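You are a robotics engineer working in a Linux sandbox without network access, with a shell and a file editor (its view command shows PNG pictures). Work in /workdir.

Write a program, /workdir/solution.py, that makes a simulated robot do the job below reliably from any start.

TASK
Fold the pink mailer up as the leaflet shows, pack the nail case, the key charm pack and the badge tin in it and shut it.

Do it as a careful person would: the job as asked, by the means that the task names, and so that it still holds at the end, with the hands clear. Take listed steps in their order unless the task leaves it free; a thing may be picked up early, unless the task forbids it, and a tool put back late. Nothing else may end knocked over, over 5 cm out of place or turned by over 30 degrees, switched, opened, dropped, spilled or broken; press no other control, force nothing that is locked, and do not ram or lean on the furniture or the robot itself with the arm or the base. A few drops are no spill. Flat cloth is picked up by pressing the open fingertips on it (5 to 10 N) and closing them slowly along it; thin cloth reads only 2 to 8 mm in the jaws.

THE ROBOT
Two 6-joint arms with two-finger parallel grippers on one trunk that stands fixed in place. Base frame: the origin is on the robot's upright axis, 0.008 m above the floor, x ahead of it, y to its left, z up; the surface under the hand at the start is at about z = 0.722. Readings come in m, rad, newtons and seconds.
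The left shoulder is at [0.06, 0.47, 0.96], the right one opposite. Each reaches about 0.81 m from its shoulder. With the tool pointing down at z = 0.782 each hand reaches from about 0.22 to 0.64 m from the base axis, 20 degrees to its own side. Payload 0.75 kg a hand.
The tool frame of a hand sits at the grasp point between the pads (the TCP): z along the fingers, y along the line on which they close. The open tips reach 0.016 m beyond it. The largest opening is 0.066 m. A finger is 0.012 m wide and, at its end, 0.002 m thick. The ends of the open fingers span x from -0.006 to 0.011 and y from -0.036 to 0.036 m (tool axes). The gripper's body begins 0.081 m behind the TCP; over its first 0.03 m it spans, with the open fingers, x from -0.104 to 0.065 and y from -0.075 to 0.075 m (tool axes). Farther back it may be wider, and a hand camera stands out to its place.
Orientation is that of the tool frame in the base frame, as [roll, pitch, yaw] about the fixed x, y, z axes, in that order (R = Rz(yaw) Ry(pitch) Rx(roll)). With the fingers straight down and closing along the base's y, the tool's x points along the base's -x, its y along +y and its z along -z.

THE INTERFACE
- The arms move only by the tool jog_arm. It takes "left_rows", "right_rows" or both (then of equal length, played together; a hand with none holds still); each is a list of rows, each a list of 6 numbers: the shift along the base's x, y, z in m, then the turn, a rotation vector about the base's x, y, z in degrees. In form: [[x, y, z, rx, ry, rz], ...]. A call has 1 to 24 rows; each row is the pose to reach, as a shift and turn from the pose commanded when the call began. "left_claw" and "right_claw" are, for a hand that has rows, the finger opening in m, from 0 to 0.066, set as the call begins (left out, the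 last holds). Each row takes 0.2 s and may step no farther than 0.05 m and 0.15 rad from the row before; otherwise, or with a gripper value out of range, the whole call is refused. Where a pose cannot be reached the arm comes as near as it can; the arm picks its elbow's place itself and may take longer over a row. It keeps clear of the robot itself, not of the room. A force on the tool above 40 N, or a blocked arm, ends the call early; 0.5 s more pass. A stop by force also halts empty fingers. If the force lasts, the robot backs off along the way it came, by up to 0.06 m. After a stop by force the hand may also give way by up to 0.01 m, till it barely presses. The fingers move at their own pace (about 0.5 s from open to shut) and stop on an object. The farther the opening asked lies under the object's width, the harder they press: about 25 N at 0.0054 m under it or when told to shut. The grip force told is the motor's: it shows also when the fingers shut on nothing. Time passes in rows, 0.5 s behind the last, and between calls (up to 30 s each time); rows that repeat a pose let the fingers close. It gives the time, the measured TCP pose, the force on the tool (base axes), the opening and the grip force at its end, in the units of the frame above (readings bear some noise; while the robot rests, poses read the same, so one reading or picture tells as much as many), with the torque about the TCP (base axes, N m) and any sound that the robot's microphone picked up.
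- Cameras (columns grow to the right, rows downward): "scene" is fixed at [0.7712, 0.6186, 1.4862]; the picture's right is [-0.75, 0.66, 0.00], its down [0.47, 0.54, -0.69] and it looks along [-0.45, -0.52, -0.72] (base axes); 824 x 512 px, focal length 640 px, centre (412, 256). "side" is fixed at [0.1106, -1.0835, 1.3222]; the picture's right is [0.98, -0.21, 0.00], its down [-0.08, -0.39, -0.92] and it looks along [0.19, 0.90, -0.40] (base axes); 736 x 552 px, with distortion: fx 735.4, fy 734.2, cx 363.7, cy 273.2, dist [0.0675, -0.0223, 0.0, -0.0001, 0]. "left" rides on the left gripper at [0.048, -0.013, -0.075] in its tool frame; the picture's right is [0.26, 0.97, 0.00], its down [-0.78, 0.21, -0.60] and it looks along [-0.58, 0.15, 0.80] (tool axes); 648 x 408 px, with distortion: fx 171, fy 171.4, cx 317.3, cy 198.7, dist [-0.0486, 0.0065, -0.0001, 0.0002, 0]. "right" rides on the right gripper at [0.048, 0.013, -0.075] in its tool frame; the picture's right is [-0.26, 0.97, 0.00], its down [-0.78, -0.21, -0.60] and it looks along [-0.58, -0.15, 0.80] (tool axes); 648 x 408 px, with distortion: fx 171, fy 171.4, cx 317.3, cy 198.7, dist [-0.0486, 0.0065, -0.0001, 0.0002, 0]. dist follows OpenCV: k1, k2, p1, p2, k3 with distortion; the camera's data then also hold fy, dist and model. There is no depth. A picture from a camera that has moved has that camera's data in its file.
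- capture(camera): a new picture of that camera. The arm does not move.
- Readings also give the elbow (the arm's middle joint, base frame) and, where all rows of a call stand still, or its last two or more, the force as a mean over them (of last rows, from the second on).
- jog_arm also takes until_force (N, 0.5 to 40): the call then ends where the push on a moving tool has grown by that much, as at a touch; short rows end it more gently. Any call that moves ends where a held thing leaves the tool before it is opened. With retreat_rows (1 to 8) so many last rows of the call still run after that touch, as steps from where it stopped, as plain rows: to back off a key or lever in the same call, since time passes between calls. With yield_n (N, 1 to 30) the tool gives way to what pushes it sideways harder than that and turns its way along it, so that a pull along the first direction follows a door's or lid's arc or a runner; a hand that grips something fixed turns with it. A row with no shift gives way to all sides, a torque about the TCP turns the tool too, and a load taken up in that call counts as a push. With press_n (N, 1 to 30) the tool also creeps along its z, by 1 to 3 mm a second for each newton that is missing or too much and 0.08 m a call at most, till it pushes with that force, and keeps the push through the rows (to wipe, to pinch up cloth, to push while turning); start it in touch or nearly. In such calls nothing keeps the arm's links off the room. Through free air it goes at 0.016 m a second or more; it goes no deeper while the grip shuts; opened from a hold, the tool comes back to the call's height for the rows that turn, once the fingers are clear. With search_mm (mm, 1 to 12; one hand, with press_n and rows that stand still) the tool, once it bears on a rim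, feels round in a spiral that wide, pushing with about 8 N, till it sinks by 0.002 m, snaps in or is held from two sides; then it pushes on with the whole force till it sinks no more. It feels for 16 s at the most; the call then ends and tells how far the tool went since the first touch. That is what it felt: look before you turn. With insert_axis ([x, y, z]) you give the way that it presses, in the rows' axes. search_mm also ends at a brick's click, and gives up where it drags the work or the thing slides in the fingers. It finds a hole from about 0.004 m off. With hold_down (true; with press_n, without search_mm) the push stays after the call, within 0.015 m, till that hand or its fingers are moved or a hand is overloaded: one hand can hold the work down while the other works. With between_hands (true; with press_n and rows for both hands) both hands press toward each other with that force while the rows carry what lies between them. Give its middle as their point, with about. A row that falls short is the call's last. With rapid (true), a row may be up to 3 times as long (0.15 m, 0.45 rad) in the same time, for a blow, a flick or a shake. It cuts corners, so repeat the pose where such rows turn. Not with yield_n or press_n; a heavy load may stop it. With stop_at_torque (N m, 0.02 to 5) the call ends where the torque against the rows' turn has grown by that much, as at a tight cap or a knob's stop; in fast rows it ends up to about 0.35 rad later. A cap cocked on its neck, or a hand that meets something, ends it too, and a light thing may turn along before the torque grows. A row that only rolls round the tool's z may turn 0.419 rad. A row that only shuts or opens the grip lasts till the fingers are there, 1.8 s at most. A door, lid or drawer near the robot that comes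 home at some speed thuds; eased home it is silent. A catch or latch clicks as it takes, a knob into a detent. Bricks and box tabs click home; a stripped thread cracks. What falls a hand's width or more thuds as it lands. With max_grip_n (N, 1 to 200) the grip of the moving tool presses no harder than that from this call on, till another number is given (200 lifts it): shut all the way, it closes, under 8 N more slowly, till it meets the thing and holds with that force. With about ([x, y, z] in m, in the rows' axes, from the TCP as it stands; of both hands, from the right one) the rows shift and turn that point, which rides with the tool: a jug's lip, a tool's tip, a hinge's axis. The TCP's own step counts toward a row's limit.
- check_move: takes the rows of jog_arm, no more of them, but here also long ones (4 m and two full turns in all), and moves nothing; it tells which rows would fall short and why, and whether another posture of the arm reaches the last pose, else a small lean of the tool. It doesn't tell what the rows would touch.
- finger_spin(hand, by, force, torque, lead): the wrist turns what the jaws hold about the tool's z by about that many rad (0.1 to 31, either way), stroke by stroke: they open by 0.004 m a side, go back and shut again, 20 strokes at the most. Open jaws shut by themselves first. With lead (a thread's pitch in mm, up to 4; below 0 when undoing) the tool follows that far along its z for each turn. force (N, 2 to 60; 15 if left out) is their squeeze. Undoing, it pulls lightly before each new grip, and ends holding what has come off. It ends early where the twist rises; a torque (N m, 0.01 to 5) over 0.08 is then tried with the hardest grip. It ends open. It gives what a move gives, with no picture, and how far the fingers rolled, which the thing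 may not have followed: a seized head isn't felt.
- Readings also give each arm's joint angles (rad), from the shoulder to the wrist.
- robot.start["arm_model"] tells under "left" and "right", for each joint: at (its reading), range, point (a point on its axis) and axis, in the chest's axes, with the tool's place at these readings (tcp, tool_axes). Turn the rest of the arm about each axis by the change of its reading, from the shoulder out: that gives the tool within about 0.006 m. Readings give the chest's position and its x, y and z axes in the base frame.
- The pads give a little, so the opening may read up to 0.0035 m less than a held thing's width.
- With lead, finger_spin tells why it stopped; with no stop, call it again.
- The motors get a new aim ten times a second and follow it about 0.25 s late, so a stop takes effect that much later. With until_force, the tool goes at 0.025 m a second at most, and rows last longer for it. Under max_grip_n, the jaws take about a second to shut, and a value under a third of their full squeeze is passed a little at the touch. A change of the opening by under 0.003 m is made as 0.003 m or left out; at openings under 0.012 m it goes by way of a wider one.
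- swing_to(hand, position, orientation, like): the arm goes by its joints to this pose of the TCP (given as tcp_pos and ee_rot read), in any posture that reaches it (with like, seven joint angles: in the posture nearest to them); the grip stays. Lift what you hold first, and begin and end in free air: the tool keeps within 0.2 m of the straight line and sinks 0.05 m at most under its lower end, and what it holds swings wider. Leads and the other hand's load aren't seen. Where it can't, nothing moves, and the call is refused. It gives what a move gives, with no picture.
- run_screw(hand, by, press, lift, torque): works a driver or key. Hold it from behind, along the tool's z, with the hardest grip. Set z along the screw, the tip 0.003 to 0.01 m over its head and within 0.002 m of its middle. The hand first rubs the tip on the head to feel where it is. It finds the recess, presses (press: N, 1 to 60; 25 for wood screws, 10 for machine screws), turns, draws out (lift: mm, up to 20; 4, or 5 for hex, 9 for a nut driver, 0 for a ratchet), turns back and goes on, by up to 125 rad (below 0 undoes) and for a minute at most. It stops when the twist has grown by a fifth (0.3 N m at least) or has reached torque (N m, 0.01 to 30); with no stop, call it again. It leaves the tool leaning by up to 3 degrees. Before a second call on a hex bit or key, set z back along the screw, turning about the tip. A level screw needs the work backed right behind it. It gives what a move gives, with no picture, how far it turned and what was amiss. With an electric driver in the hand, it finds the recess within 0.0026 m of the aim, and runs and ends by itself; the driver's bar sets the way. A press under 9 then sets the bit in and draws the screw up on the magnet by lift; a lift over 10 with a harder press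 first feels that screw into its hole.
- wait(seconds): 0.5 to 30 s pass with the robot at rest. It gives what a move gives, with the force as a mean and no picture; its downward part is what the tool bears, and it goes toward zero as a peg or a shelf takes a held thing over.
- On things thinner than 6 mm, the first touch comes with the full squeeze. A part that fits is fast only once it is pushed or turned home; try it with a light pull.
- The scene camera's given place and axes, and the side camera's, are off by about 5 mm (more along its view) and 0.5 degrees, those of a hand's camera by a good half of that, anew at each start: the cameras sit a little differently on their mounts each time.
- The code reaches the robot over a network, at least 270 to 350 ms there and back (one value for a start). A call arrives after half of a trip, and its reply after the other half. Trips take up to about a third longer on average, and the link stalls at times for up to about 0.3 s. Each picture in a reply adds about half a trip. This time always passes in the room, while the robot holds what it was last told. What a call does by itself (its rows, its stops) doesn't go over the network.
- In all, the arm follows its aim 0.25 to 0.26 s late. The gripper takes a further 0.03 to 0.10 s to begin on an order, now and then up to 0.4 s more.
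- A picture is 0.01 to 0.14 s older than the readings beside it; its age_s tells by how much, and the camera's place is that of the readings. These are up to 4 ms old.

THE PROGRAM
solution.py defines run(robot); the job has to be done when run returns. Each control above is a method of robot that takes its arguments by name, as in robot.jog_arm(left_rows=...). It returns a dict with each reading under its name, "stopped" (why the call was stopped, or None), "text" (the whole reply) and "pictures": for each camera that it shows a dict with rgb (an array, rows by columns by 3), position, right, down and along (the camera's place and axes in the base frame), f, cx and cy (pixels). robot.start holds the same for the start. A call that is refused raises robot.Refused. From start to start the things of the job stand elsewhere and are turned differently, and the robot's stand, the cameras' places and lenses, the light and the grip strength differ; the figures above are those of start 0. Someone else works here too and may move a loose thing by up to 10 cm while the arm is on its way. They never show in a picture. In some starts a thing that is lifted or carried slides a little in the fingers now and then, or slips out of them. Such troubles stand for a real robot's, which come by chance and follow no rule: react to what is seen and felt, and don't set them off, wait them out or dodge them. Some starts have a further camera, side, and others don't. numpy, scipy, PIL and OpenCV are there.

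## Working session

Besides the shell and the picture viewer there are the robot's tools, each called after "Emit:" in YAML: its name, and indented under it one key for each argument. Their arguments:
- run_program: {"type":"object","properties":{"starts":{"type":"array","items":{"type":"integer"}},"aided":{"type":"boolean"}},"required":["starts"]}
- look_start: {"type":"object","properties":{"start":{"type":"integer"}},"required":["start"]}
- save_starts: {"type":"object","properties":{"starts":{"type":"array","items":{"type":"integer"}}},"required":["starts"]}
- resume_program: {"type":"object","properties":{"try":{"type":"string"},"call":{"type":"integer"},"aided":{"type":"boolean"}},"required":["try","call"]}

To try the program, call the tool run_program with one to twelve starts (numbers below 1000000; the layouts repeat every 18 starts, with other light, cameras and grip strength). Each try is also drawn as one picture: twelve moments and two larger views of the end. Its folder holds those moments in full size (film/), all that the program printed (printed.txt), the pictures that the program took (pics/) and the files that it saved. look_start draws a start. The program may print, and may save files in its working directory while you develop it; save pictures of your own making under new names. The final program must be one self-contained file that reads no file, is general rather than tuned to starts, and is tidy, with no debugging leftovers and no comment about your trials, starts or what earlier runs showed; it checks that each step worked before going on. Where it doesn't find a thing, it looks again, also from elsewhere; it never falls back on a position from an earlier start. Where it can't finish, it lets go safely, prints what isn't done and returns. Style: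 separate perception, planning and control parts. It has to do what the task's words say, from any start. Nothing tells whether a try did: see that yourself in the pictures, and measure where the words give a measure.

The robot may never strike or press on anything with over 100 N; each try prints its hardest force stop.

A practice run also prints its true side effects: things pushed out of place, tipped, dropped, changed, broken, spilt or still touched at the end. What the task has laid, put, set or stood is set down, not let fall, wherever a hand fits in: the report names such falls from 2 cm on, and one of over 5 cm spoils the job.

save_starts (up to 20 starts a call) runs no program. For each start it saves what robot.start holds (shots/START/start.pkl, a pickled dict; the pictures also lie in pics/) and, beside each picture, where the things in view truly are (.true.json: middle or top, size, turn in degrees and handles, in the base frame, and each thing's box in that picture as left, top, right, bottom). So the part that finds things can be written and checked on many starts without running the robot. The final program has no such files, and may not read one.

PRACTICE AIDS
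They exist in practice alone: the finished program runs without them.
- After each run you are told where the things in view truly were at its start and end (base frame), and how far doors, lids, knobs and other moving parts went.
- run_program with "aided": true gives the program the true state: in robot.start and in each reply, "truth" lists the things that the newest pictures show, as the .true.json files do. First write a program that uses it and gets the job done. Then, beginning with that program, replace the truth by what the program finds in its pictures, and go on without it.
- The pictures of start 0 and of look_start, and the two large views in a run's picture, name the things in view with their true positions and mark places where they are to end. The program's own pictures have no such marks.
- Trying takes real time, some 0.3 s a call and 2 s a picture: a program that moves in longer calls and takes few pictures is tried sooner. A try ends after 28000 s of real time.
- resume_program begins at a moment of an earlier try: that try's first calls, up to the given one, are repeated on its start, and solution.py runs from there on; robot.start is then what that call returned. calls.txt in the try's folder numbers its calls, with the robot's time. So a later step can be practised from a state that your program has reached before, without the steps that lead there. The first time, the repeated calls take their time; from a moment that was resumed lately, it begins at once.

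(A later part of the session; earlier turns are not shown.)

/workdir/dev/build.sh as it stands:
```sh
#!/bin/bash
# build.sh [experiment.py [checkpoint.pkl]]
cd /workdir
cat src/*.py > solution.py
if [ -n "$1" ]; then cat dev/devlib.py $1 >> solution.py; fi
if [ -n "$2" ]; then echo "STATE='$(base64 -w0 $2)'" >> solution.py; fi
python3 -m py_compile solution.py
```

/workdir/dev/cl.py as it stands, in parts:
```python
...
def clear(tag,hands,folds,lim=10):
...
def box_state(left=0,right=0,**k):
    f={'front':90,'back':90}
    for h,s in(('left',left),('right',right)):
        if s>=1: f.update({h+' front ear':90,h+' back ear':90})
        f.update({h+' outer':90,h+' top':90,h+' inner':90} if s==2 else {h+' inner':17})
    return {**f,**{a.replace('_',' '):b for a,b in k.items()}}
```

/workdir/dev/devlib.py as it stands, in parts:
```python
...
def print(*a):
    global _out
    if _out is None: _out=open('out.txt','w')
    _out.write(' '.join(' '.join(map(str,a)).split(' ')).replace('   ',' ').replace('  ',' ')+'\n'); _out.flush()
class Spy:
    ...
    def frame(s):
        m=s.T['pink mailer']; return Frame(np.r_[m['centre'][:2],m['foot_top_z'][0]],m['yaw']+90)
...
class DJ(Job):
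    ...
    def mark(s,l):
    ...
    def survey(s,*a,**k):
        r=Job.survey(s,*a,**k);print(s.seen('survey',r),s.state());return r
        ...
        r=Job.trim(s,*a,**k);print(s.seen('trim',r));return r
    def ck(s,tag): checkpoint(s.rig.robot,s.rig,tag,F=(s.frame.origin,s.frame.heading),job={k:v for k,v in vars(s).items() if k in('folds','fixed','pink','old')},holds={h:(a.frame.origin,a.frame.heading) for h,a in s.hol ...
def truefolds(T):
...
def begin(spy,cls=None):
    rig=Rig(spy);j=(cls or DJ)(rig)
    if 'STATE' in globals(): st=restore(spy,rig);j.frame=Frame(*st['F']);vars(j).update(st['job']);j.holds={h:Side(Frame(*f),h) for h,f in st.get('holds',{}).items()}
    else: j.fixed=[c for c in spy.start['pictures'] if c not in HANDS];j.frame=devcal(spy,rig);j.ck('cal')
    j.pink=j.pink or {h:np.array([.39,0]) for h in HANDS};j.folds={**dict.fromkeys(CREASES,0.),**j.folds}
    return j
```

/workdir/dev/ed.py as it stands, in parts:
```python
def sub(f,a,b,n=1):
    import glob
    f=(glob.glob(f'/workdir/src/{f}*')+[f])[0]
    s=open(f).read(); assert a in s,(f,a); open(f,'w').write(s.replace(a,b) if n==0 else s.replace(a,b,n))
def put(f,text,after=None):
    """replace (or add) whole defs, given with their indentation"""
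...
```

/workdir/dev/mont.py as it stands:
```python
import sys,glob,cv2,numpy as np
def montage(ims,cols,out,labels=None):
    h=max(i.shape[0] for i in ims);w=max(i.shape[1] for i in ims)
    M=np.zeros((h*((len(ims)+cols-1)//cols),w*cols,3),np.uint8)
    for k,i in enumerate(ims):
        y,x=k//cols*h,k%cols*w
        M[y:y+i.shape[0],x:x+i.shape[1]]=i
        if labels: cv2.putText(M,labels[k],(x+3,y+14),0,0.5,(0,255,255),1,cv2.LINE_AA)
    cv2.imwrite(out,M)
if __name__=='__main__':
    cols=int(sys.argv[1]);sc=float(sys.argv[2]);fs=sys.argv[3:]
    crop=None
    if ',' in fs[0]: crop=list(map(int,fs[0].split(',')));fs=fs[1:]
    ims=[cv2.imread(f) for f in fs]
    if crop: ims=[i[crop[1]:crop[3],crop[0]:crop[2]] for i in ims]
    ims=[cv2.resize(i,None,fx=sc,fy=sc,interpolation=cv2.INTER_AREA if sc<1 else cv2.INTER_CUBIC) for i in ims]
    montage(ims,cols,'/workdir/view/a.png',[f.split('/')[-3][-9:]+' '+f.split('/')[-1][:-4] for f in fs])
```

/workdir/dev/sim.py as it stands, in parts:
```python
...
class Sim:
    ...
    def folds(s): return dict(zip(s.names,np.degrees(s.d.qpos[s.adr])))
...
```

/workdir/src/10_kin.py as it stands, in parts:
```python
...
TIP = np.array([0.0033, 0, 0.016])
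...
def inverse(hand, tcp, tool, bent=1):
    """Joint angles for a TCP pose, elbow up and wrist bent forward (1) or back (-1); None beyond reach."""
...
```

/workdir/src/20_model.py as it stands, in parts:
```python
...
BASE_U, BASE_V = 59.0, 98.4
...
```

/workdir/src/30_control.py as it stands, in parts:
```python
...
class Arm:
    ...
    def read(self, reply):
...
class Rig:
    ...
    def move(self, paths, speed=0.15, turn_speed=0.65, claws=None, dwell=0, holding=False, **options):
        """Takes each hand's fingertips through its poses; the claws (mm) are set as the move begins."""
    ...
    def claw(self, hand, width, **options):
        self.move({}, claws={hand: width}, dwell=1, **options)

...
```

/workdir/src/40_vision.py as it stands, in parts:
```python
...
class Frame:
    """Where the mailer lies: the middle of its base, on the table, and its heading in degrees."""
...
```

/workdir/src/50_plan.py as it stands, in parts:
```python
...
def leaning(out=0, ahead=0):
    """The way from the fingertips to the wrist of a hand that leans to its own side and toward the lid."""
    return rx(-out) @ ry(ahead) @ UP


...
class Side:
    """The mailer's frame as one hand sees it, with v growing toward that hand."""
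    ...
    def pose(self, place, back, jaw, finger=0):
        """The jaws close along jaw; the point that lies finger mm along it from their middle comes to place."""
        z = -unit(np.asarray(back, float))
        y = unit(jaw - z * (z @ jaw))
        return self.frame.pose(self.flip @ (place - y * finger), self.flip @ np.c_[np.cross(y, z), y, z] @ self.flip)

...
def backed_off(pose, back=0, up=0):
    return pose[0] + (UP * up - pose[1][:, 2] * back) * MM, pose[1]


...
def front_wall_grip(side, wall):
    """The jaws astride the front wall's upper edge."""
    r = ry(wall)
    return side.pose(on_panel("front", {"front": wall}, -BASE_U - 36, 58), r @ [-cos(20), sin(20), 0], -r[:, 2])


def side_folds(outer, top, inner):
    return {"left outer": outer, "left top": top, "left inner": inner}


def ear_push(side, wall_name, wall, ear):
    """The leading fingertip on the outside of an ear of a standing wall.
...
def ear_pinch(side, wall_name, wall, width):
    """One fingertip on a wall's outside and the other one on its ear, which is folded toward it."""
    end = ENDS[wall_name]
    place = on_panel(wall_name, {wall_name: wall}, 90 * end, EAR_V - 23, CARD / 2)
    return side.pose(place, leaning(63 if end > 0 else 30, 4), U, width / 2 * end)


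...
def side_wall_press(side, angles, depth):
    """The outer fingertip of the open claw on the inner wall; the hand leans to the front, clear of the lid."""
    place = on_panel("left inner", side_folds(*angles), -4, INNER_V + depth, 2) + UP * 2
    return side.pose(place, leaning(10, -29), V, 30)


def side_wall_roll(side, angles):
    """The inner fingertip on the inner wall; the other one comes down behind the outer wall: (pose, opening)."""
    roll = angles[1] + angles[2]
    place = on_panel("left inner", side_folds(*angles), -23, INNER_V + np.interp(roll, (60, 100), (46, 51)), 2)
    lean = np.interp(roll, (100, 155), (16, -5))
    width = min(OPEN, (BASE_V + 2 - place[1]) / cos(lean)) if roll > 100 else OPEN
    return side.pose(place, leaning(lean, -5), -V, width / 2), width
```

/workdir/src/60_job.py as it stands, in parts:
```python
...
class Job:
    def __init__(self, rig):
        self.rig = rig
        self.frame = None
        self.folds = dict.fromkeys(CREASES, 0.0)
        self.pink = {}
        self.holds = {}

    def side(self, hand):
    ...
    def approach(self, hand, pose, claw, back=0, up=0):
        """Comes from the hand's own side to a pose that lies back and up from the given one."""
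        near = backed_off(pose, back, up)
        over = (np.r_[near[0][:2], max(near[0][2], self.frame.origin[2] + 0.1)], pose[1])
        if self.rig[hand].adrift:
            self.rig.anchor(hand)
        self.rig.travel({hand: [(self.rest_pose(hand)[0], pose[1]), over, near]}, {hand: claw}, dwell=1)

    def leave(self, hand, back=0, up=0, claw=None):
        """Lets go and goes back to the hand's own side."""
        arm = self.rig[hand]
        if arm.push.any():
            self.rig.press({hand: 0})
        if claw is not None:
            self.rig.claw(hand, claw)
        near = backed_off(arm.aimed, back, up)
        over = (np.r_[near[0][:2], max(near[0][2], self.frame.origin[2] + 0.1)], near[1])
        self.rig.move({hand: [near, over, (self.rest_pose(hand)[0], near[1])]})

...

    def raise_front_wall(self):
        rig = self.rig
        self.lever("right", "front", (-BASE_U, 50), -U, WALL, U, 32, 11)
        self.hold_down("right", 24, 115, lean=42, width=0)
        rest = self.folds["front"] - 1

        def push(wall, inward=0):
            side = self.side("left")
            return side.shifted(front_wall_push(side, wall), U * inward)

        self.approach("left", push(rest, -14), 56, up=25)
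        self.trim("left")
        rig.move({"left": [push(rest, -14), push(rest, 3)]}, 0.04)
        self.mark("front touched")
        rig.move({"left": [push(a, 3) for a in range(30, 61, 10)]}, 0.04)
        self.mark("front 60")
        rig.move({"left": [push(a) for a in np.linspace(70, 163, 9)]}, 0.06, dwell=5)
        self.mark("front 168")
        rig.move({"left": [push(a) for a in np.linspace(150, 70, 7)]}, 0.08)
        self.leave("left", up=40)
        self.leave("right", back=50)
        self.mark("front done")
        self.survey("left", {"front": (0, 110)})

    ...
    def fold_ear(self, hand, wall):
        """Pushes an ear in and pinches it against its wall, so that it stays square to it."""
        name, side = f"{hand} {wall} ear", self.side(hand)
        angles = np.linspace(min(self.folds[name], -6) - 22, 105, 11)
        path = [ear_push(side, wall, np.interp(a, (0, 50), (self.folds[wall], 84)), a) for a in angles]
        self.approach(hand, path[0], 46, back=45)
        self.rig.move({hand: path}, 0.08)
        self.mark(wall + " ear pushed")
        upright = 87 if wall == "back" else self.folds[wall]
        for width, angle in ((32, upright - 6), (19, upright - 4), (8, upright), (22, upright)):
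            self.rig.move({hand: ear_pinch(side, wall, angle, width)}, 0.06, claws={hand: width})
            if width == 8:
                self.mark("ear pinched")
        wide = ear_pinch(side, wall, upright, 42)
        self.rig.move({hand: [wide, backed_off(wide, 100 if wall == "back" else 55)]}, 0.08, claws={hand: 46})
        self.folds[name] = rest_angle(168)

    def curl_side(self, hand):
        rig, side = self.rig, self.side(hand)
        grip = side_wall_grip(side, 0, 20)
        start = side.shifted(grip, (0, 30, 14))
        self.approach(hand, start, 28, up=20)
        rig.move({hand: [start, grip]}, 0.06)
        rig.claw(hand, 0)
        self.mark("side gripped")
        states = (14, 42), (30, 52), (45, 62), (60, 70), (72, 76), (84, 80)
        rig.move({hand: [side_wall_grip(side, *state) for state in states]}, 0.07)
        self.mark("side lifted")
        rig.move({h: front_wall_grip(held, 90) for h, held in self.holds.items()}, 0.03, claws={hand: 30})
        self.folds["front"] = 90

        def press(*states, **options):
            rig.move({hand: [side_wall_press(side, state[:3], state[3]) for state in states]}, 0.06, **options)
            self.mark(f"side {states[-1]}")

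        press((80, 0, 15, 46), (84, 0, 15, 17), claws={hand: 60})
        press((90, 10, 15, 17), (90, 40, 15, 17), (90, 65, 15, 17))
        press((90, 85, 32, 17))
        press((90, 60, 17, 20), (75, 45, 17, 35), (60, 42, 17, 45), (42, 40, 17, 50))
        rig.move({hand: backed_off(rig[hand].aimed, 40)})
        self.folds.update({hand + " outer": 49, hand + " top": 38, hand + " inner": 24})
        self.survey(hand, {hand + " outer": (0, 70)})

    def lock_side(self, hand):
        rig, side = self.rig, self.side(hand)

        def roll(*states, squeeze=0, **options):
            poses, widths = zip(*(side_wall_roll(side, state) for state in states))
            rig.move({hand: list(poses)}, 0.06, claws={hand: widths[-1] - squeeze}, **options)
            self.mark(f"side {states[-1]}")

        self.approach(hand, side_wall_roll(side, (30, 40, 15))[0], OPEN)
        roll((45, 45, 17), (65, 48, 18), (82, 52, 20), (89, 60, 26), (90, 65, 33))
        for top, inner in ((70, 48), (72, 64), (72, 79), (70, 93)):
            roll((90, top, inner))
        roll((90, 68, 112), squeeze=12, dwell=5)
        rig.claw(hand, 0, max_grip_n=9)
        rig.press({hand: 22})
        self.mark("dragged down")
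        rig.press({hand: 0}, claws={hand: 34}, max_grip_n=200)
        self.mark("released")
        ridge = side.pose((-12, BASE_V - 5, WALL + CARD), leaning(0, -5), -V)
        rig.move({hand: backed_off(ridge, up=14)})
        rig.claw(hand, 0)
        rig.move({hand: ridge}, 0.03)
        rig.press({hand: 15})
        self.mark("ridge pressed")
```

```bash
cd /workdir && cat runs/034_start8/out.txt | cut -c1-220; ls runs/034_start8 | head -60; cat dev/sim.py | head -100
```

```text
NOTE 160 ['stopped in row 1 (right hand): the held thing left the tool; the commanded pose is now the measured one']
NOTE 161 ['stopped in row 3 (right hand): the held thing left the tool; the commanded pose is now the measured one']
174 survey [244.0, 0.89] d[-5.6 -5. 0.2] -0.6 lbe:-0/-8 rfe:88/101 (418,2,-1) bw=86 rbe=87 rfe=101
CHECKPOINT ears call 174
183 side (90, 85, 32, 17) t402 (419,3,0) fw=90 rbe=96 riw=38 row=91 rwt=65 | l w2 q34 F[-9 10 13] e[-1 0 0] r w60 q0 F[1 2 8] e[2 1 8]
185 side (42, 40, 17, 50) t406 (419,3,0) rbe=87 riw=19 row=48 rwt=32 | l w2 q33 F[-9 10 14] e[-1 0 0] r w60 q0 F[ 8 14 -5] e[1 0 1]
188 survey [196.0, 0.89] d[-8.7 -3.6 0.2] -1.8 lbe:-0/-8 rfe:88/101 ri:24/19 (419,3,0) 
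CHECKPOINT curl call 188
191 side (90, 65, 33) t421 (419,2,0) rbe=90 riw=33 row=90 rwt=61 | l w2 q33 F[-9 8 13] e[-1 0 0] r w66 q0 F[ -8 -12 4] e[0 0 3]
193 side (90, 70, 48) t424 (419,3,0) rbe=96 riw=37 rwt=75 | l w2 q33 F[-9 9 13] e[0 0 0] r w55 q0 F[ -9 -16 4] e[2 0 4]
195 side (90, 72, 64) t426 (420,3,0) rfe=99 rwt=92 | l w2 q33 F[-8 9 14] e[0 0 0] r w44 q1 F[-10 -15 5] e[3 0 4]
197 side (90, 72, 79) t427 (420,4,0) rbe=94 rfe=96 riw=50 rwt=96 | l w2 q33 F[-8 9 15] e[0 1 0] r w35 q2 F[ -9 -16 7] e[4 1 6]
NOTE 198 ['stopped in row 1 (right hand): the held thing left the tool; the commanded pose is now the measured one']
200 side (90, 70, 93) t431 (422,5,0) rfe=94 riw=61 rwt=98 | l w2 q32 F[-2 4 15] e[ 1 1 -1] r w26 q4 F[ -6 -12 8] e[4 1 4]
202 side (90, 68, 112) t434 (422,5,0) rbe=90 rfe=90 riw=111 rwt=69 | l w2 q33 F[-2 4 15] e[ 2 1 -1] r w9 q33 F[ 8 12 1] e[4 1 8]
NOTE 204 ['heard: click, click']
205 dragged down t438 (420,2,-1) riw=100 rwt=81 | l w2 q33 F[-2 3 13] e[ 1 0 -1] r w10 q8 F[ 6 9 19] e[-2 -1 -3]
207 released t440 (418,0,-3) | l w2 q33 F[-1 3 13] e[ 0 0 -1] r w34 q0 F[-3 -7 -2] e[ -2 -6 -10]
212 ridge pressed t446 (418,-1,-3) riw=94 rwt=86 | l w2 q33 F[-1 2 13] e[ 0 -1 -1] r w0 q26 F[ 7 13 15] e[-3 1 -5]
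CHECKPOINT lock call 212
218 survey [211.0, 0.91] d[-8. -8.3 0.2] -1.0 lbe:-0/-8 (414,-6,-3) bw=88
219 end t458 (414,-6,-3) | l w2 q34 F[-4 -1 10] e[-4 -6 -1]
CHECKPOINT end call 219
c174_right.png
c183_scene.png
c185_scene.png
c188_right.png
c191_scene.png
c193_scene.png
c195_scene.png
c197_scene.png
c200_scene.png
c202_scene.png
c205_scene.png
c207_scene.png
c212_scene.png
c218_right.png
c219_scene.png
calls.txt
ck_curl.pkl
ck_ears.pkl
ck_end.pkl
ck_lock.pkl
film
film.png
log.pkl
out.txt
pics
printed.txt
solution.py
# own rough surrogate (measured geometry) for choreography / collision checks
exec(open('/workdir/dev/pre.py').read())
import mujoco
from scipy.spatial import ConvexHull
SAG[:]=0;FRICTION[:]=0;FRICTION_BY_LOAD[:]=0
TZ=.725
def box(x,y,z): return [(a,b,c) for a in x for b in y for c in z]
class Sim:
    class Refused(Exception): pass
    def __init__(s,at=(.38,0,0),rest={},mu_f=1.3,mu_c=.5,kk=.9,items=[]):
        s.mesh={};J=lambda v:' '.join(f'{x:.6g}' for x in np.ravel(v))
        def geom(name,pts,extra):
            s.mesh[name]=np.array(pts,float)*MM;return f'<geom name="{name}" type="mesh" mesh="{name}" {extra}/>'
        def panel(n,pp):
            par,pt,ax,out=PANELS[n]
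            g=geom(n,[(u-pt[0],v-pt[1],z) for u,v in out for z in(-1.5,1.5)],f'density="170" friction="{mu_c}"')
            j=f'<joint name="{n}" axis="{ax[0]} {ax[1]} 0" range="-1 3.1" damping="0.001" armature="2e-5"/>' if par else '<freejoint/>'
            pos=f'pos="{J(np.r_[np.subtract(pt,pp),0]*MM)}"' if par else f'pos="{at[0]} {at[1]} {TZ+.0015}" euler="0 0 {np.radians(at[2])}"'
            return f'<body name="{n}" {pos}>{j}{g}'+''.join(panel(c,pt) for c in PANELS if PANELS[c][0]==n)+'</body>'
        def arm(h):
            b=2 if h=='left' else 4;e=f'contype="{b}" conaffinity="{7-b}" mass="0.08" condim="4" friction="{mu_f} .01"'
            def link(i,pos,ax): return f'<body pos="{J(pos)}" gravcomp="1"><joint name="{h}{i}" axis="{ax}" damping="{STIFFNESS[i]*.08}" armature=".03"/><inertial pos="0 0 0" mass=".1" diaginertia="1e-3 1e-3 1e-3"/>'
            x=link(0,shoulder(h),'0 0 1')+link(1,[0]*3,'0 1 0')+link(2,(UPPER_ARM[0],0,.3),'0 1 0')+geom(h+' forearm',box((-22,22),(-25,25),(0,300)),e)+link(3,[0]*3,'0 0 1')+link(4,(0,0,.3),'0 1 0')+link(5,(0,0,WRIST_TO_TCP),'0 0 1')
            c=-13*SIDE[h]
            for n,p in dict(rail=box((-25,25),(-75,75),(-81,-105)),cam=box((45,65),(c-12,c+12),(-72,-100))+box((25,),(c,),(-90,)),bracket=box((-104,),(-22,22),(-98,))+box((-114,),(-22,22),(-120,))+box((-70,-25),(-22,22),(-118,-138)),motor=box((-27,27),(-35,35),(-105,-215))).items(): x+=geom(f'{h} {n}',p,e)
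            for k,g in enumerate((1,-1)):
                x+=f'<body gravcomp="1"><joint name="{h}f{k}" type="slide" axis="0 {g} 0" range="0 .033" damping="150" armature=".3"/>'+geom(f'{h} finger{k}',box((-2,8.7),(0,2*g),(16,))+box((-25,29),(5*g,28*g),(-45,)),e)+geom(f'{h} root{k}',box((-22,22),(5*g,28*g),(-45,))+box((-22,22),(5*g,42*g),(-81,)),e)+'</body>'
            return x+'</body>'*6
        w=panel('base',0)+arm('left')+arm('right')+geom('platform',box((-100,150),(-600,600),(780,833)),'')
        for k,(p,sz) in enumerate(items): w+=f'<body pos="{J(p)}"><freejoint/>'+geom(f'item{k}',box(*[(-a/2,a/2) for a in sz]),'mass=".04"')+'</body>'
        act=''.join(f'<position joint="{h}{i}" kp="{STIFFNESS[i]}"/>' for h in HANDS for i in range(6))+''.join(f'<position joint="{h}f0" kp="18000" forcerange="-24 24"/>' for h in HANDS)
        xml=f'<mujoco><compiler angle="radian"/><option timestep="0.001" integrator="implicitfast" cone="elliptic" impratio="10" noslip_iterations="3"><flag multiccd="enable"/></option><default><geom solref=".003 1" solimp=".95 .97 .001"/></default><asset>'+''.join(f'<mesh name="{n}" vertex="{J(p)}"/>' for n,p in s.mesh.items())+f'</asset><worldbody><geom name="table" type="plane" size="2 2 1" pos="0 0 {TZ}" friction="{mu_c}"/>{w}</worldbody><equality>'+''.join(f'<joint joint1="{h}f0" joint2="{h}f1" solref=".003 1"/>' for h in HANDS)+''.join(f'<joint joint1="{h} {n}" polycoef="1.5708 0 0 0 0" active="false" solref=".003 1"/>' for h in HANDS for n in('outer','top','inner'))+f'</equality><actuator>{act}</actuator></mujoco>'
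        s.m=m=mujoco.MjModel.from_xml_string(xml);s.d=d=mujoco.MjData(m)
        s.names=list(PANELS)[1:];s.adr=np.array([m.joint(n).qposadr[0] for n in s.names])
        for n in s.names:
            o=np.array(PANELS[n][3])@np.abs(PANELS[n][2]);m.joint(n).stiffness[0]=kk*np.ptp(o)*MM
            m.qpos_spring[m.joint(n).qposadr]=d.joint(n).qpos[:]=np.radians(rest.get(n,0))
        s.cmd={};s.jid=np.array([m.joint(n).id for n in s.names]);s.k0=m.jnt_stiffness[s.jid].copy();s.top=np.where(d.qpos[s.adr]>0,d.qpos[s.adr]/.55+.14,0);m.dof_frictionloss[m.jnt_dofadr[s.jid]]=s.k0*.035
        for k,h in enumerate(HANDS):
            s.cmd[h]=(np.array([.33,SIDE[h]*.33,.98]),DOWN);d.ctrl[6*k:6*k+6]=q=inverse(h,*s.cmd[h]);d.ctrl[12+k]=.033
            for i in range(6): d.joint(f'{h}{i}').qpos[0]=q[i]
            for i in range(2): d.joint(f'{h}f{i}').qpos[0]=.033
        s.hits={};s.shots=[];s.n=0;s.step();s.start=s.reply()
    def step(s):
        m,d=s.m,s.d;mujoco.mj_step(m,d,20);a=d.qpos[s.adr];r=m.qpos_spring[s.adr]
        s.top=np.maximum(s.top,a);soft=.4+.6*np.exp(-s.top/.3);m.jnt_stiffness[s.jid]=s.k0*soft
        m.qpos_spring[s.adr]=np.maximum(0,.55*(s.top-.14)-.035/soft)
        for k,h in enumerate(HANDS):
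            if all(abs(d.joint(f'{h} {n}').qpos[0]-1.57)<t for n,t in(('outer',.12),('top',.6),('inner',.6))) and d.joint(h+' top').qpos[0]+d.joint(h+' inner').qpos[0]>3.08: d.eq_active[2+3*k:5+3*k]=1
        f=np.zeros(6)
        for i,(g1,g2) in enumerate(zip(d.contact.geom1,d.contact.geom2)):
            if max(m.geom_contype[g1],m.geom_contype[g2])>1:
                mujoco.mj_contactForce(m,d,i,f);k=(g1,g2);s.hits[k]=max(s.hits.get(k,0),f[0])
    def reply(s):
        r=dict(stopped=None,text='',time_s=s.d.time)
        for k,h in enumerate(HANDS):
            q=np.array([s.d.joint(f'{h}{i}').qpos[0] for i in range(6)]);p,R=forward(h,q)
            r.update({h+'_joint angles':np.insert(q,2,0),h+'_tcp_pos':p,h+'_ee_rot':Rotation.from_matrix(R).as_euler('xyz'),h+'_grip_width':2*s.d.joint(h+'f0').qpos[0],h+'_finger_force':abs(s.d.actuator_force[12+k])/2.2,h+'_ft_force':-np.linalg.lstsq(jacobian(h,q).T,s.d.actuator_force[6*k:6*k+6],rcond=None)[0][:3]})
        return r
    def jog_arm(s,**kw):
        s.n+=1;c0=dict(s.cmd);d=s.d
        for k,h in enumerate(HANDS):
            if h+'_claw' in kw: d.ctrl[12+k]=kw[h+'_claw']/2 if kw[h+'_claw']>0 else -.003
            if h+'_rows' in kw and 'max_grip_n' in kw: g=2*min(12,kw['max_grip_n']);s.m.actuator_forcerange[12+k]=(-g,g)
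        for i in range(len(kw.get('left_rows') or kw['right_rows'])):
            a=d.ctrl.copy();b=a.copy()
            for k,h in enumerate(HANDS):
                if h+'_rows' in kw:
                    row=np.array(kw[h+'_rows'][i]);s.cmd[h]=(c0[h][0]+row[:3],exp_rot(np.radians(row[3:]))@c0[h][1]);b[6*k:6*k+6]=inverse(h,*s.cmd[h],np.sign(a[6*k+4]))
            for t in range(1,11): d.ctrl[:]=a+(b-a)*t/10;s.step()
        return s.wait(.6)
    def swing_to(s,hand,position,orientation,like=None):
        k=HANDS.index(hand);a=s.d.ctrl.copy();b=a.copy();s.cmd[hand]=(np.array(position),Rotation.from_euler('xyz',orientation).as_matrix())
        b[6*k:6*k+6]=inverse(hand,*s.cmd[hand],np.sign(like[5] if like else a[6*k+4]))
        for t in range(1,101): s.d.ctrl[:]=a+(b-a)*t/100;s.step()
        return s.wait(.6)
    def wait(s,seconds):
        for _ in range(int(seconds*50)): s.step()
        return s.reply()
    def frame(s):
        b=s.d.body('base');return Frame(np.r_[b.xpos[:2],TZ],np.degrees(np.arctan2(b.xmat[3],b.xmat[0])))
    def folds(s): return dict(zip(s.names,np.degrees(s.d.qpos[s.adr])))
    def say(s,tag='',shot=False):
        F=s.frame();ab=lambda n:''.join(w[0] for w in n.split()) if ' ' in n else n
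        nm=lambda g:s.m.geom(g).name.replace('left ','L').replace('right ','R').replace('finger','f')
        print(f'{tag} t{s.d.time:.0f} ({F.origin[0]*1000:.0f},{F.origin[1]*1000:.0f},{F.heading:.0f}) tilt{np.degrees(np.arccos(min(1,s.d.body("base").xmat[8]))):.0f}',*[f'{ab(n)}={a:.0f}' for n,a in s.folds().items() if abs(a-getattr(s,'old',{}).get(n,0))>1.5],'|',*[f'{nm(a)}/{nm(b)}:{f:.0f}' for (a,b),f in s.hits.items() if f>.2]);s.hits={};s.old=s.folds()
        if shot: s.shot(tag)
    def shot(s,tag,views=((-90,12),(180,35))):
        for az,el in views:
            R=(rz(az)@ry(-el))[:,[1,2,0]];c=s.frame().origin+[0,0,.08];im=np.full((250,320,3),235,np.uint8);Z=np.full((250,320),-9.);yy,xx=np.mgrid[:250,:320]
            for n,p in s.mesh.items():
                if n=='platform' and abs(az)>120: continue
                b=s.m.geom(n).bodyid[0];P=(p@s.d.xmat[b].reshape(3,3).T+s.d.xpos[b]-c)@R*[600,-600,1]+[160,140,0];H=ConvexHull(p)
                for t,e in zip(H.simplices,H.equations):
                    nn=e[:3]@s.d.xmat[b].reshape(3,3).T@R
                    if nn[2]<.02: continue
                    k=cv2.fillConvexPoly(np.zeros((250,320),np.uint8),np.int32(P[t,:2]*16),1,shift=4)>0;co=np.linalg.lstsq(np.c_[P[t,:2],[1]*3],P[t,2],rcond=None)[0];z=np.minimum(co[0]*xx+co[1]*yy+co[2],P[t,2].max());k&=z>Z;Z[k]=z[k]
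                    col=np.array(((190,150,255),(150,190,255),(230,150,220))[list(PANELS).index(n)%3] if n in PANELS else (130,100,70) if 'left' in n else (70,120,70));im[k]=col*(.65+.35*nn@unit(np.array([.4,.7,.6])))
            cv2.putText(im,tag,(3,12),0,.45,(0,0,0));s.shots.append(im)
    def save(s): montage(s.shots,4,'/workdir/view/a.png')
```

```bash
cd /workdir && python3 dev/mont.py 2 1 runs/034_start8/c219_scene.png runs/034_start8/c218_right.png
```

```text
(no output)
```

View /workdir/view/a.png

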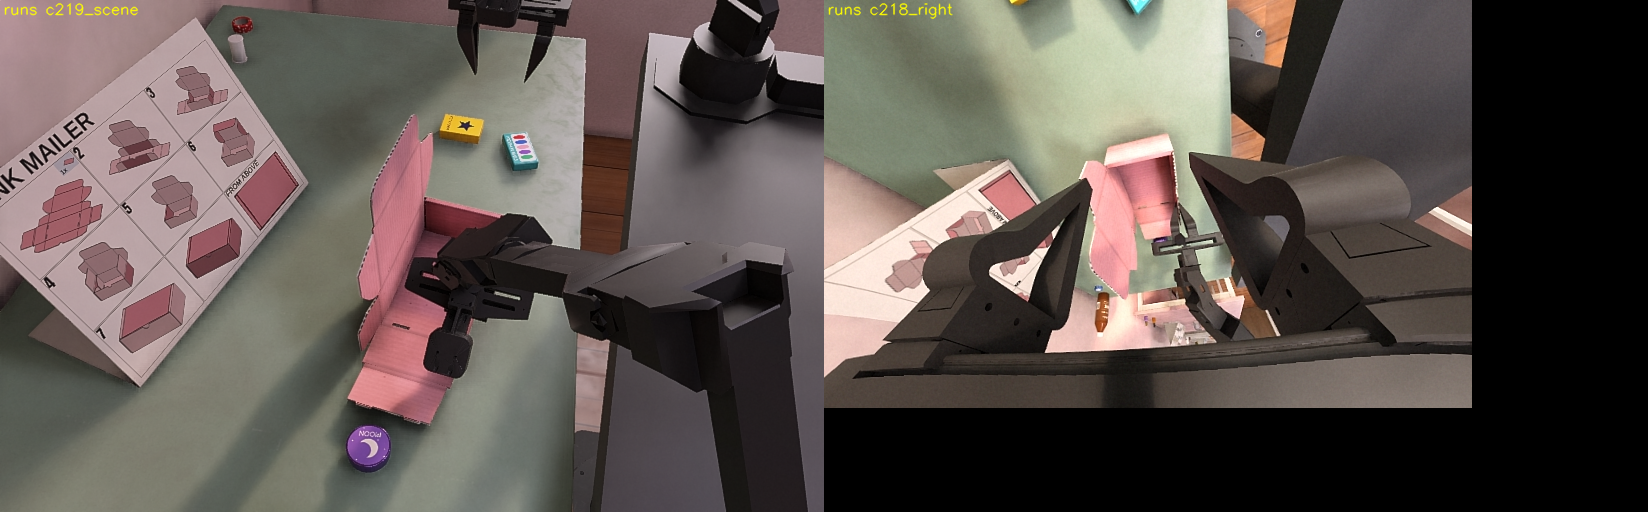

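```bash
cd /workdir && cat > /tmp/p.py <<'EOF'
exec(open('/workdir/dev/ed.py').read())
put('50','''
def ridge_grip(side):
    """The jaws astride a side wall that is rolled over."""
    return side.pose(np.array([-20, BASE_V - 3.5, 40]), leaning(0, -30), -V)
''',after='side_wall_roll')
put('60','''
    def hold(self, hand, grip):
        """Takes a standing wall between the fingers and keeps the mailer down by it."""
        self.approach(hand, grip, 34, back=45)
        self.rig.move({hand: grip}, 0.06)
        self.rig.claw(hand, 0)

    def hold_front_wall(self, hand):
        side = self.side(hand)
        self.hold(hand, front_wall_grip(side, self.folds["front"]))
        self.rig.move({hand: front_wall_grip(side, 88)}, 0.03)
        self.rig.press({hand: 8})
        self.folds["front"] = 88
        self.mark("front held")

    def hold_side(self, hand):
        self.hold(hand, ridge_grip(self.side(hand)))
        self.rig.press({hand: 8})
        self.mark("side held")
''',after='raise_front_wall')
sub('60','''        rig.move({h: front_wall_grip(held, 90) for h, held in self.holds.items()}, 0.03, claws={hand: 30})
        self.folds["front"] = 90
''','''        rig.claw(hand, 30)
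''')
sub('60','''        self.holds = {}
''','')
sub('60','''        rig.press({hand: 0}, claws={hand: 34}, max_grip_n=200)
        self.mark("released")
''','''        rig.press({hand: 0})
        rig.claw(hand, 34, max_grip_n=200)
        self.mark("released")
''')
sub('60','''        self.mark("ridge pressed")
''','''        self.mark("ridge pressed")
        self.leave(hand, up=60)
        self.folds.update({f"{hand} {name}": 90 for name in ("outer", "top", "inner")})
''')
sub('60','(8, upright), (22','(9, upright), (22')
sub('60','if width == 8:','if width == 9:')
sub('/workdir/dev/devlib.py',",holds={h:(a.frame.origin,a.frame.heading) for h,a in s.holds.items()}","")
sub('/workdir/dev/devlib.py',";j.holds={h:Side(Frame(*f),h) for h,f in st.get('holds',{}).items()}","")
EOF
python3 /tmp/p.py && cat > /tmp/c.py <<'EOF'
exec(open('/workdir/dev/cl.py').read())
H=(ridge_grip(R),9)
clear('hold',{'right':H,'left':(front_wall_grip(L,90),2)},box_state(0,2))
clear('hold back',{'right':(backed_off(H[0],45),34),'left':(front_wall_grip(L,90),2)},box_state(0,2))
for w in('front','back'):
  clear('push '+w,{'right':H,'left':(ear_push(L,w,88,105),46)},box_state(0,2,**{f'left {w} ear':105}))
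  clear('pinch '+w,{'right':H,'left':(ear_pinch(L,w,88,9),9)},box_state(0,2,**{f'left {w} ear':170}))
clear('press',{'right':H,'left':(side_wall_press(L,(90,85,32),17),60)},box_state(1,2,**side_folds(90,85,32)))
for st in((90,65,33),(90,72,79),(90,68,112)):
  clear('roll',{'right':H,'left':side_wall_roll(L,st)},box_state(1,2,**side_folds(*st)))
EOF
python3 /tmp/c.py
```

```text
hold rq[ 99 -45 37 -84] lq[ 97 -23  34 -120] Rf0/Rfront ear:3 Rf0/Router:-0 Rf0/Rtop:3 Rf0/Rinner:7 Rf1/front:-0 Rf1/Rfront ear:3 Rf1/Router:7 Rf1/Rtop:3 Rf1/Rinner:-0 Lf0/front:-0 Lf0/Lfront ear:8 Lf1/front:-0 Lf1/Lfront ear:8
hold back rq[102 -42 41 -86] lq[ 97 -23  34 -120] Lf0/front:-0 Lf0/Lfront ear:8 Lf1/front:-0 Lf1/Lfront ear:8
push front rq[ 99 -45 37 -84] lq[103 -48 34 89] Rf0/Rfront ear:3 Rf0/Router:-0 Rf0/Rtop:3 Rf0/Rinner:7 Rf1/front:-0 Rf1/Rfront ear:3 Rf1/Router:7 Rf1/Rtop:3 Rf1/Rinner:-0 Lf0/Lfront ear:-2 Lf1/front:9 Lf1/Lfront ear:10
pinch front rq[ 99 -45 37 -84] lq[101 -48 33 86] Rf0/Rfront ear:3 Rf0/Router:-0 Rf0/Rtop:3 Rf0/Rinner:7 Rf1/front:-0 Rf1/Rfront ear:3 Rf1/Router:7 Rf1/Rtop:3 Rf1/Rinner:-0 Lf0/front:5 Lf0/Lfront ear:-0 Lf1/front:1 Lf1/Lfront ear:1
push back rq[ 99 -45 37 -84] lq[ 90 -88 56 135] Rf0/Rfront ear:3 Rf0/Router:-0 Rf0/Rtop:3 Rf0/Rinner:7 Rf1/front:-0 Rf1/Rfront ear:3 Rf1/Router:7 Rf1/Rtop:3 Rf1/Rinner:-0 Lcam/Linner:7 Lf0/back:9 Lf1/Lback ear:-0
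pinch back rq[ 99 -45 37 -84] lq[ 86 -87 56 131] Rf0/Rfront ear:3 Rf0/Router:-0 Rf0/Rtop:3 Rf0/Rinner:7 Rf1/front:-0 Rf1/Rfront ear:3 Rf1/Router:7 Rf1/Rtop:3 Rf1/Rinner:-0 Lbracket/Lwing:6 Lf0/back:1 Lf0/lid:8 Lf0/Lwing:7 Lf0/Lback ear:4 Lf1/back:5 Lf1/lid:8 Lf1/Lwing:5 Lf1/Lback ear:0 Lroot1/Lwing:5
press rq[ 99 -45 37 -84] lq[ 92 37 32 -84] Rf0/Rfront ear:3 Rf0/Router:-0 Rf0/Rtop:3 Rf0/Rinner:7 Rf1/front:-0 Rf1/Rfront ear:3 Rf1/Router:7 Rf1/Rtop:3 Rf1/Rinner:-0 Lrail/Rrail:6 Lf0/Ltop:5 Lf0/Linner:-1 Lroot1/Rrail:9
roll rq[ 99 -45 37 -84] lq[ 93 -11 36 141] Rf0/Rfront ear:3 Rf0/Router:-0 Rf0/Rtop:3 Rf0/Rinner:7 Rf1/front:-0 Rf1/Rfront ear:3 Rf1/Router:7 Rf1/Rtop:3 Rf1/Rinner:-0 Lf0/Linner:0 Lf1/Lfront ear:8 Lf1/Louter:5
roll rq[ 99 -45 37 -84] lq[ 78  7 56 123] Rf0/Rfront ear:3 Rf0/Router:-0 Rf0/Rtop:3 Rf0/Rinner:7 Rf1/front:-0 Rf1/Rfront ear:3 Rf1/Router:7 Rf1/Rtop:3 Rf1/Rinner:-0 Lf0/front:8 Lf0/Linner:0 Lf1/Lfront ear:4 Lf1/Louter:1 Lf1/Ltop:2 Lf1/Linner:8
roll rq[ 99 -45 37 -84] lq[ 80  8 55 122] Rf0/Rfront ear:3 Rf0/Router:-0 Rf0/Rtop:3 Rf0/Rinner:7 Rf1/front:-0 Rf1/Rfront ear:3 Rf1/Router:7 Rf1/Rtop:3 Rf1/Rinner:-0 Lf0/front:4 Lf0/Lfront ear:4 Lf0/Louter:7 Lf0/Ltop:9 Lf0/Linner:1 Lroot0/front:9 Lf1/front:8 Lf1/Lfront ear:4 Lf1/Louter:0 Lf1/Linner:7 Lroot1/Ltop:10
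```

```bash
cd /workdir && cat > /tmp/c.py <<'EOF'
exec(open('/workdir/dev/cl.py').read())
H=(front_wall_grip(R,90),2)
clear('hold',{'right':H},box_state(0,2))
clear('hold open',{'right':(H[0],34)},box_state(0,2))
clear('hold back',{'right':(backed_off(H[0],25),34)},box_state(0,2))
EOF
python3 /tmp/c.py; cat > dev/e16.py <<'EOF'
def main(spy):
    j=begin(spy);j.skip=("side g","side l","side (84","side (90, 65, 15")
    j.leave('left',back=50,claw=30); j.survey('right')
    j.hold_front_wall('right'); j.survey('left'); j.ck('held')
    for w in('front','back'): j.fold_ear('left',w)
    j.survey('left'); j.ck('ears')
    j.curl_side('left'); j.ck('curl')
    j.lock_side('left'); j.survey('left')
    j.leave('right',back=50,claw=30); j.survey('right');j.mark('end');j.ck('end')
EOF
dev/build.sh dev/e16.py runs/034_start8/ck_end.pkl
```

```text
hold rq[ 97 23 34 120] Rf0/front:-0 Rf0/Rfront ear:6 Rf0/Router:7 Rf0/Rtop:2 Rf1/front:-0 Rf1/Rfront ear:7 Rf1/Router:8 Rf1/Rtop:7 Rf1/Rinner:7
hold open rq[ 97 23 34 120] Rf0/Router:7 Rf0/Rtop:2 Rf0/Rinner:2
hold back rq[ 98 22 36 121]
```

Emit:
resume_program:
  try: "034_start8"
  call: 219
  aided: true

```text
start 8: the program ran to its end; ended at 514 s after 26 calls; force stops 0; side effects: order box front is still touched; picture: runs/035_start8/film.png
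truly, at the start (base frame, m): pink mailer middle [0.322, 0.01, 0.737], turned -88.0 degrees; nail case middle [0.356, -0.318, 0.744], turned 114.0 degrees; pink mailer inside top [0.326, 0.01, 0.739], turned -88.0 degrees; key charm pack middle [0.466, -0.349, 0.745], turned 92.0 degrees; badge tin middle [0.431, 0.263, 0.745], turned 9.0 degrees; pink mailer right inner wall middle [0.33, -0.189, 0.737], turned to 0.0 degrees (shut 90.0, open 0.0); pink mailer right wall top middle [0.328, -0.155, 0.737], turned to 0.0 degrees (shut 90.0, open 0.0); pink mailer right outer wall middle [0.327, -0.12, 0.737], turned to -0.0 degrees (shut 90.0, open 0.0); pink mailer front wall middle [0.232, 0.006, 0.737], turned to -0.0 degrees (shut 90.0, open 0.0); pink mailer right front ear middle [0.238, -0.115, 0.737], turned to -0.0 degrees (shut 90.0, open 0.0); pink mailer left front ear middle [0.228, 0.127, 0.737], turned to -0.0 degrees (shut 90.0, open 0.0); pink mailer left outer wall middle [0.316, 0.14, 0.737], turned to -0.0 degrees (shut 90.0, open 0.0); pink mailer right back ear middle [0.416, -0.108, 0.737], turned to 0.0 degrees (shut 90.0, open 0.0); pink mailer left wall top middle [0.315, 0.175, 0.737], turned to 0.0 degrees (shut 90.0, open 0.0); pink mailer back wall middle [0.412, 0.014, 0.737], turned to -0.0 degrees (shut 90.0, open 0.0); pink mailer left back ear middle [0.406, 0.135, 0.737], turned to 0.0 degrees (shut 90.0, open 0.0)
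truly, at the end (base frame, m): pink mailer middle [0.414, -0.005, 0.739], turned -94.0 degrees; nail case middle [0.356, -0.318, 0.744], turned 114.0 degrees; pink mailer inside top [0.418, -0.005, 0.741], turned -94.0 degrees; key charm pack middle [0.466, -0.349, 0.745], turned 92.0 degrees; badge tin middle [0.434, 0.268, 0.745], turned 11.0 degrees; pink mailer right inner wall middle [0.407, -0.096, 0.772], turned to 92.6 degrees (shut 90.0, open 0.0); pink mailer right wall top middle [0.406, -0.1, 0.802], turned to 86.7 degrees (shut 90.0, open 0.0); pink mailer right outer wall middle [0.407, -0.104, 0.771], turned to 89.6 degrees (shut 90.0, open 0.0); pink mailer front wall middle [0.354, -0.002, 0.769], turned to 90.0 degrees (shut 90.0, open 0.0); pink mailer left back ear middle [0.484, 0.112, 0.771], turned to -7.5 degrees (shut 90.0, open 0.0); pink mailer right back ear middle [0.441, -0.102, 0.771], turned to 89.5 degrees (shut 90.0, open 0.0); pink mailer left lid wing middle [0.48, 0.101, 0.862], turned to 0.1 degrees (shut 90.0, open 0.0); pink mailer left inner wall middle [0.426, 0.192, 0.749], turned to 16.4 degrees (shut 90.0, open 0.0); pink mailer left wall top middle [0.424, 0.159, 0.74], turned to -0.0 degrees (shut 90.0, open 0.0); pink mailer left outer wall middle [0.422, 0.125, 0.739], turned to 0.6 degrees (shut 90.0, open 0.0); pink mailer back wall middle [0.473, -0.009, 0.773], turned to 88.3 degrees (shut 90.0, open 0.0)
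truly, parts that move: pink mailer right inner wall turns from 90 (shut) to 0 (open) degrees: 0 at the start, 0 to 110.8 on the way, 92.6 at the end; pink mailer right wall top turns from 90 (shut) to 0 (open) degrees: 0 at the start, -2.9 to 98.1 on the way, 86.7 at the end; pink mailer right outer wall turns from 90 (shut) to 0 (open) degrees: -0 at the start, -0 to 90.7 on the way, 89.6 at the end; pink mailer front wall turns from 90 (shut) to 0 (open) degrees: -0 at the start, -0 to 90.3 on the way, 90 at the end; pink mailer right front ear turns from 90 (shut) to 0 (open) degrees: -0 at the start, -3.7 to 172 on the way, 89.5 at the end; pink mailer left front ear turns from 90 (shut) to 0 (open) degrees: -0 at the start, -3.7 to 169.3 on the way, 92.5 at the end; pink mailer left outer wall turns from 90 (shut) to 0 (open) degrees: -0 at the start, -0 to 0.6 on the way, 0.6 at the end; pink mailer right back ear turns from 90 (shut) to 0 (open) degrees: 0 at the start, -14.2 to 167.4 on the way, 89.5 at the end
```

```bash
cd /workdir && dev/o
```

```text
== runs/035_start8
224 survey [328.0, 0.8] d[-8.7 -8.4 0.2] -0.7 lbe:-0/-8 (415,-3,-3) 
231 front held t483 (414,-4,-3 tilt3) | r w2 q33 F[ 5 6 10] e[1 1 0]
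235 survey [195.0, 0.96] d[-7.5 -4.8 0.2] -0.7 rbe:85/90 (414,-4,-3 tilt2) 
CHECKPOINT held call 235
238 front ear pushed t501 (414,-5,-3 tilt2) lfe=106 | l w46 q0 F[-3 4 -7] e[ 0 2 -3] r w2 q32 F[ 4 6 11] e[1 0 0]
242 ear pinched t506 (414,-5,-4 tilt2) lfe=169 | l w10 q0 F[ 13 -10 -7] e[ 1 -1 2] r w2 q33 F[ 4 4 13] e[1 0 0]
Traceback (most recent call last):
 File "solution.py", line 1235, in run
 try: main(spy)
  ~~~~^^^^^
 File "solution.py", line 1290, in main
 for w in('front','back'): j.fold_ear('left',w)
     ~~~~~~~~~~^^^^^^^^^^
 File "solution.py", line 1132, in fold_ear
 self.rig.move({hand: path}, 0.08)
 ~~~~~~~~~~~~~^^^^^^^^^^^^^^^^^^^^
 File "solution.py", line 410, in move
 rows = {h: r + r[-1:] * dwell for h, r in self.sample(paths, speed, turn_speed).items()}
        ~~~~~~~~~~~^^^^^^^^^^^^^^^^^^^^^^^^^^
 File "solution.py", line 392, in sample
 raise Trouble(f"the {h} hand cannot reach {np.round(goal[h][0], 3)}")
<run_path>.Trouble: the left hand cannot reach [0.5 0.1 0.8]
```

```bash
cd /workdir && cat dev/pre.py; cat > /tmp/c.py <<'EOF'
exec(open('/workdir/dev/pre.py').read())
st=pickle.load(open('runs/035_start8/ck_held.pkl','rb'))
F=Frame(*st['F']);print(F.origin*1000,F.heading,st['job']['folds'])
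off=st['arms']['left']['offset'];print(np.degrees(off))
side=Side(F,'left')
for a in np.linspace(-28,105,11):
    p=ear_push(side,'back',np.interp(a,(0,50),(88,84)),a)
    q=inverse('left',p[0]-p[1]@TIP,p[1]);print(a,np.degrees(q-off))
EOF
python3 /tmp/c.py
```

```text
import sys,pickle,glob,json,time,numpy as np
exec(''.join(open(f).read() for f in sorted(glob.glob('/workdir/src/*.py'))))
np.set_printoptions(precision=1,suppress=True,linewidth=170)
sys.path.insert(0,'/workdir/dev')
from mont import montage
def logviews(d,names=HANDS):
    log=pickle.load(open(d+'/log.pkl','rb'));last=log[0][2]
    for i,(k,kw,r) in enumerate(log):
        if k!='capture': last=r;continue
        h=kw['camera']
        if h in names:
            v=View(r['pictures'][h],h);v.n=i;v.truth=r.get('truth')
            if h in HANDS: a=Arm(h,last);v.ride(a);v.width=a.width
            yield v
def draw(v,F,folds,col=(0,255,255),im=None):
    im=v.rgb[...,::-1].copy() if im is None else im;r,t=stacked_frames(folds)
    for p in v.project(F.world(np.einsum('nij,nj->ni',r[RIM_PANELS],RIM_POINTS)+t[RIM_PANELS])):
        if np.isfinite(p).all() and 0<=p[0]<im.shape[1]-1 and 0<=p[1]<im.shape[0]-1: im[int(p[1]+.5),int(p[0]+.5)]=col
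    return im
def calviews(d,st,names=HANDS):
    for v in logviews(d,names):
        if v.name in HANDS:
            a=st['arms'][v.name];v.place,v.axes=v.carried(a['offset'],a['mount']);p,R=forward(v.name,v.q+a['offset']);v.tip=p+R@TIP
        yield v
def short(folds,lim=1.5): return ' '.join((''.join(w[0] for w in n.split()) if ' ' in n else n)+f'={a:.0f}' for n,a in folds.items() if abs(a)>lim)
[406.5  -8.8 736.2] -3.688737716400932 {'front': np.float64(89.16634142505295), 'back': np.float64(89.81244702391459), 'lid': np.float64(0.3930595610888609), 'tuck': np.float64(0.8493287424533615), 'left front ear': np.float64(-0.772781637801379), 'left back ear': np.float64(-0.10156746076598566), 'left wing': np.float64(-0.023935275398607708), 'left outer': np.float64(-0.11283275469821147), 'left top': np.float64(-0.014617241406680765), 'left inner': np.float64(15.613855304245897), 'right front ear': np.float64(85.23318628202263), 'right back ear': np.float64(84.53778112925416), 'right wing': np.float64(0.3635931797876524), 'right outer': np.float64(90.81190440034676), 'right top': np.float64(89.91384666192707), 'right inner': np.float64(90.013718859268)}
[ 0.6 -0.7  0.5 -4.2 -0.2 -2.5]
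-28.0 [-23.   69.1  44.5 -45.2  78.1 109.7]
-14.7 [-22.9  66.1  50.8 -45.7  76.1 112.3]
-1.3999999999999986 [-23.   63.5  56.3 -46.3  74.2 114.5]
11.900000000000006 [-23.2  59.8  64.1 -48.4  69.7 116.3]
25.200000000000003 [-23.7  56.6  70.9 -50.9  65.3 117.6]
38.5 [-24.5  53.9  76.5 -53.7  61.3 118.5]
51.80000000000001 [-25.4  51.8  81.  -57.2  57.8 119.6]
65.10000000000001 [-25.5  51.1  84.3 -64.5  56.5 123.8]
78.4 [-25.8  50.8  87.  -71.9  55.9 128.2]
91.7 [-25.9  51.9  86.4 -76.4  57.8 131.2]
105.0 [-26.3  53.2  85.1 -78.8  59.2 132.4]
```

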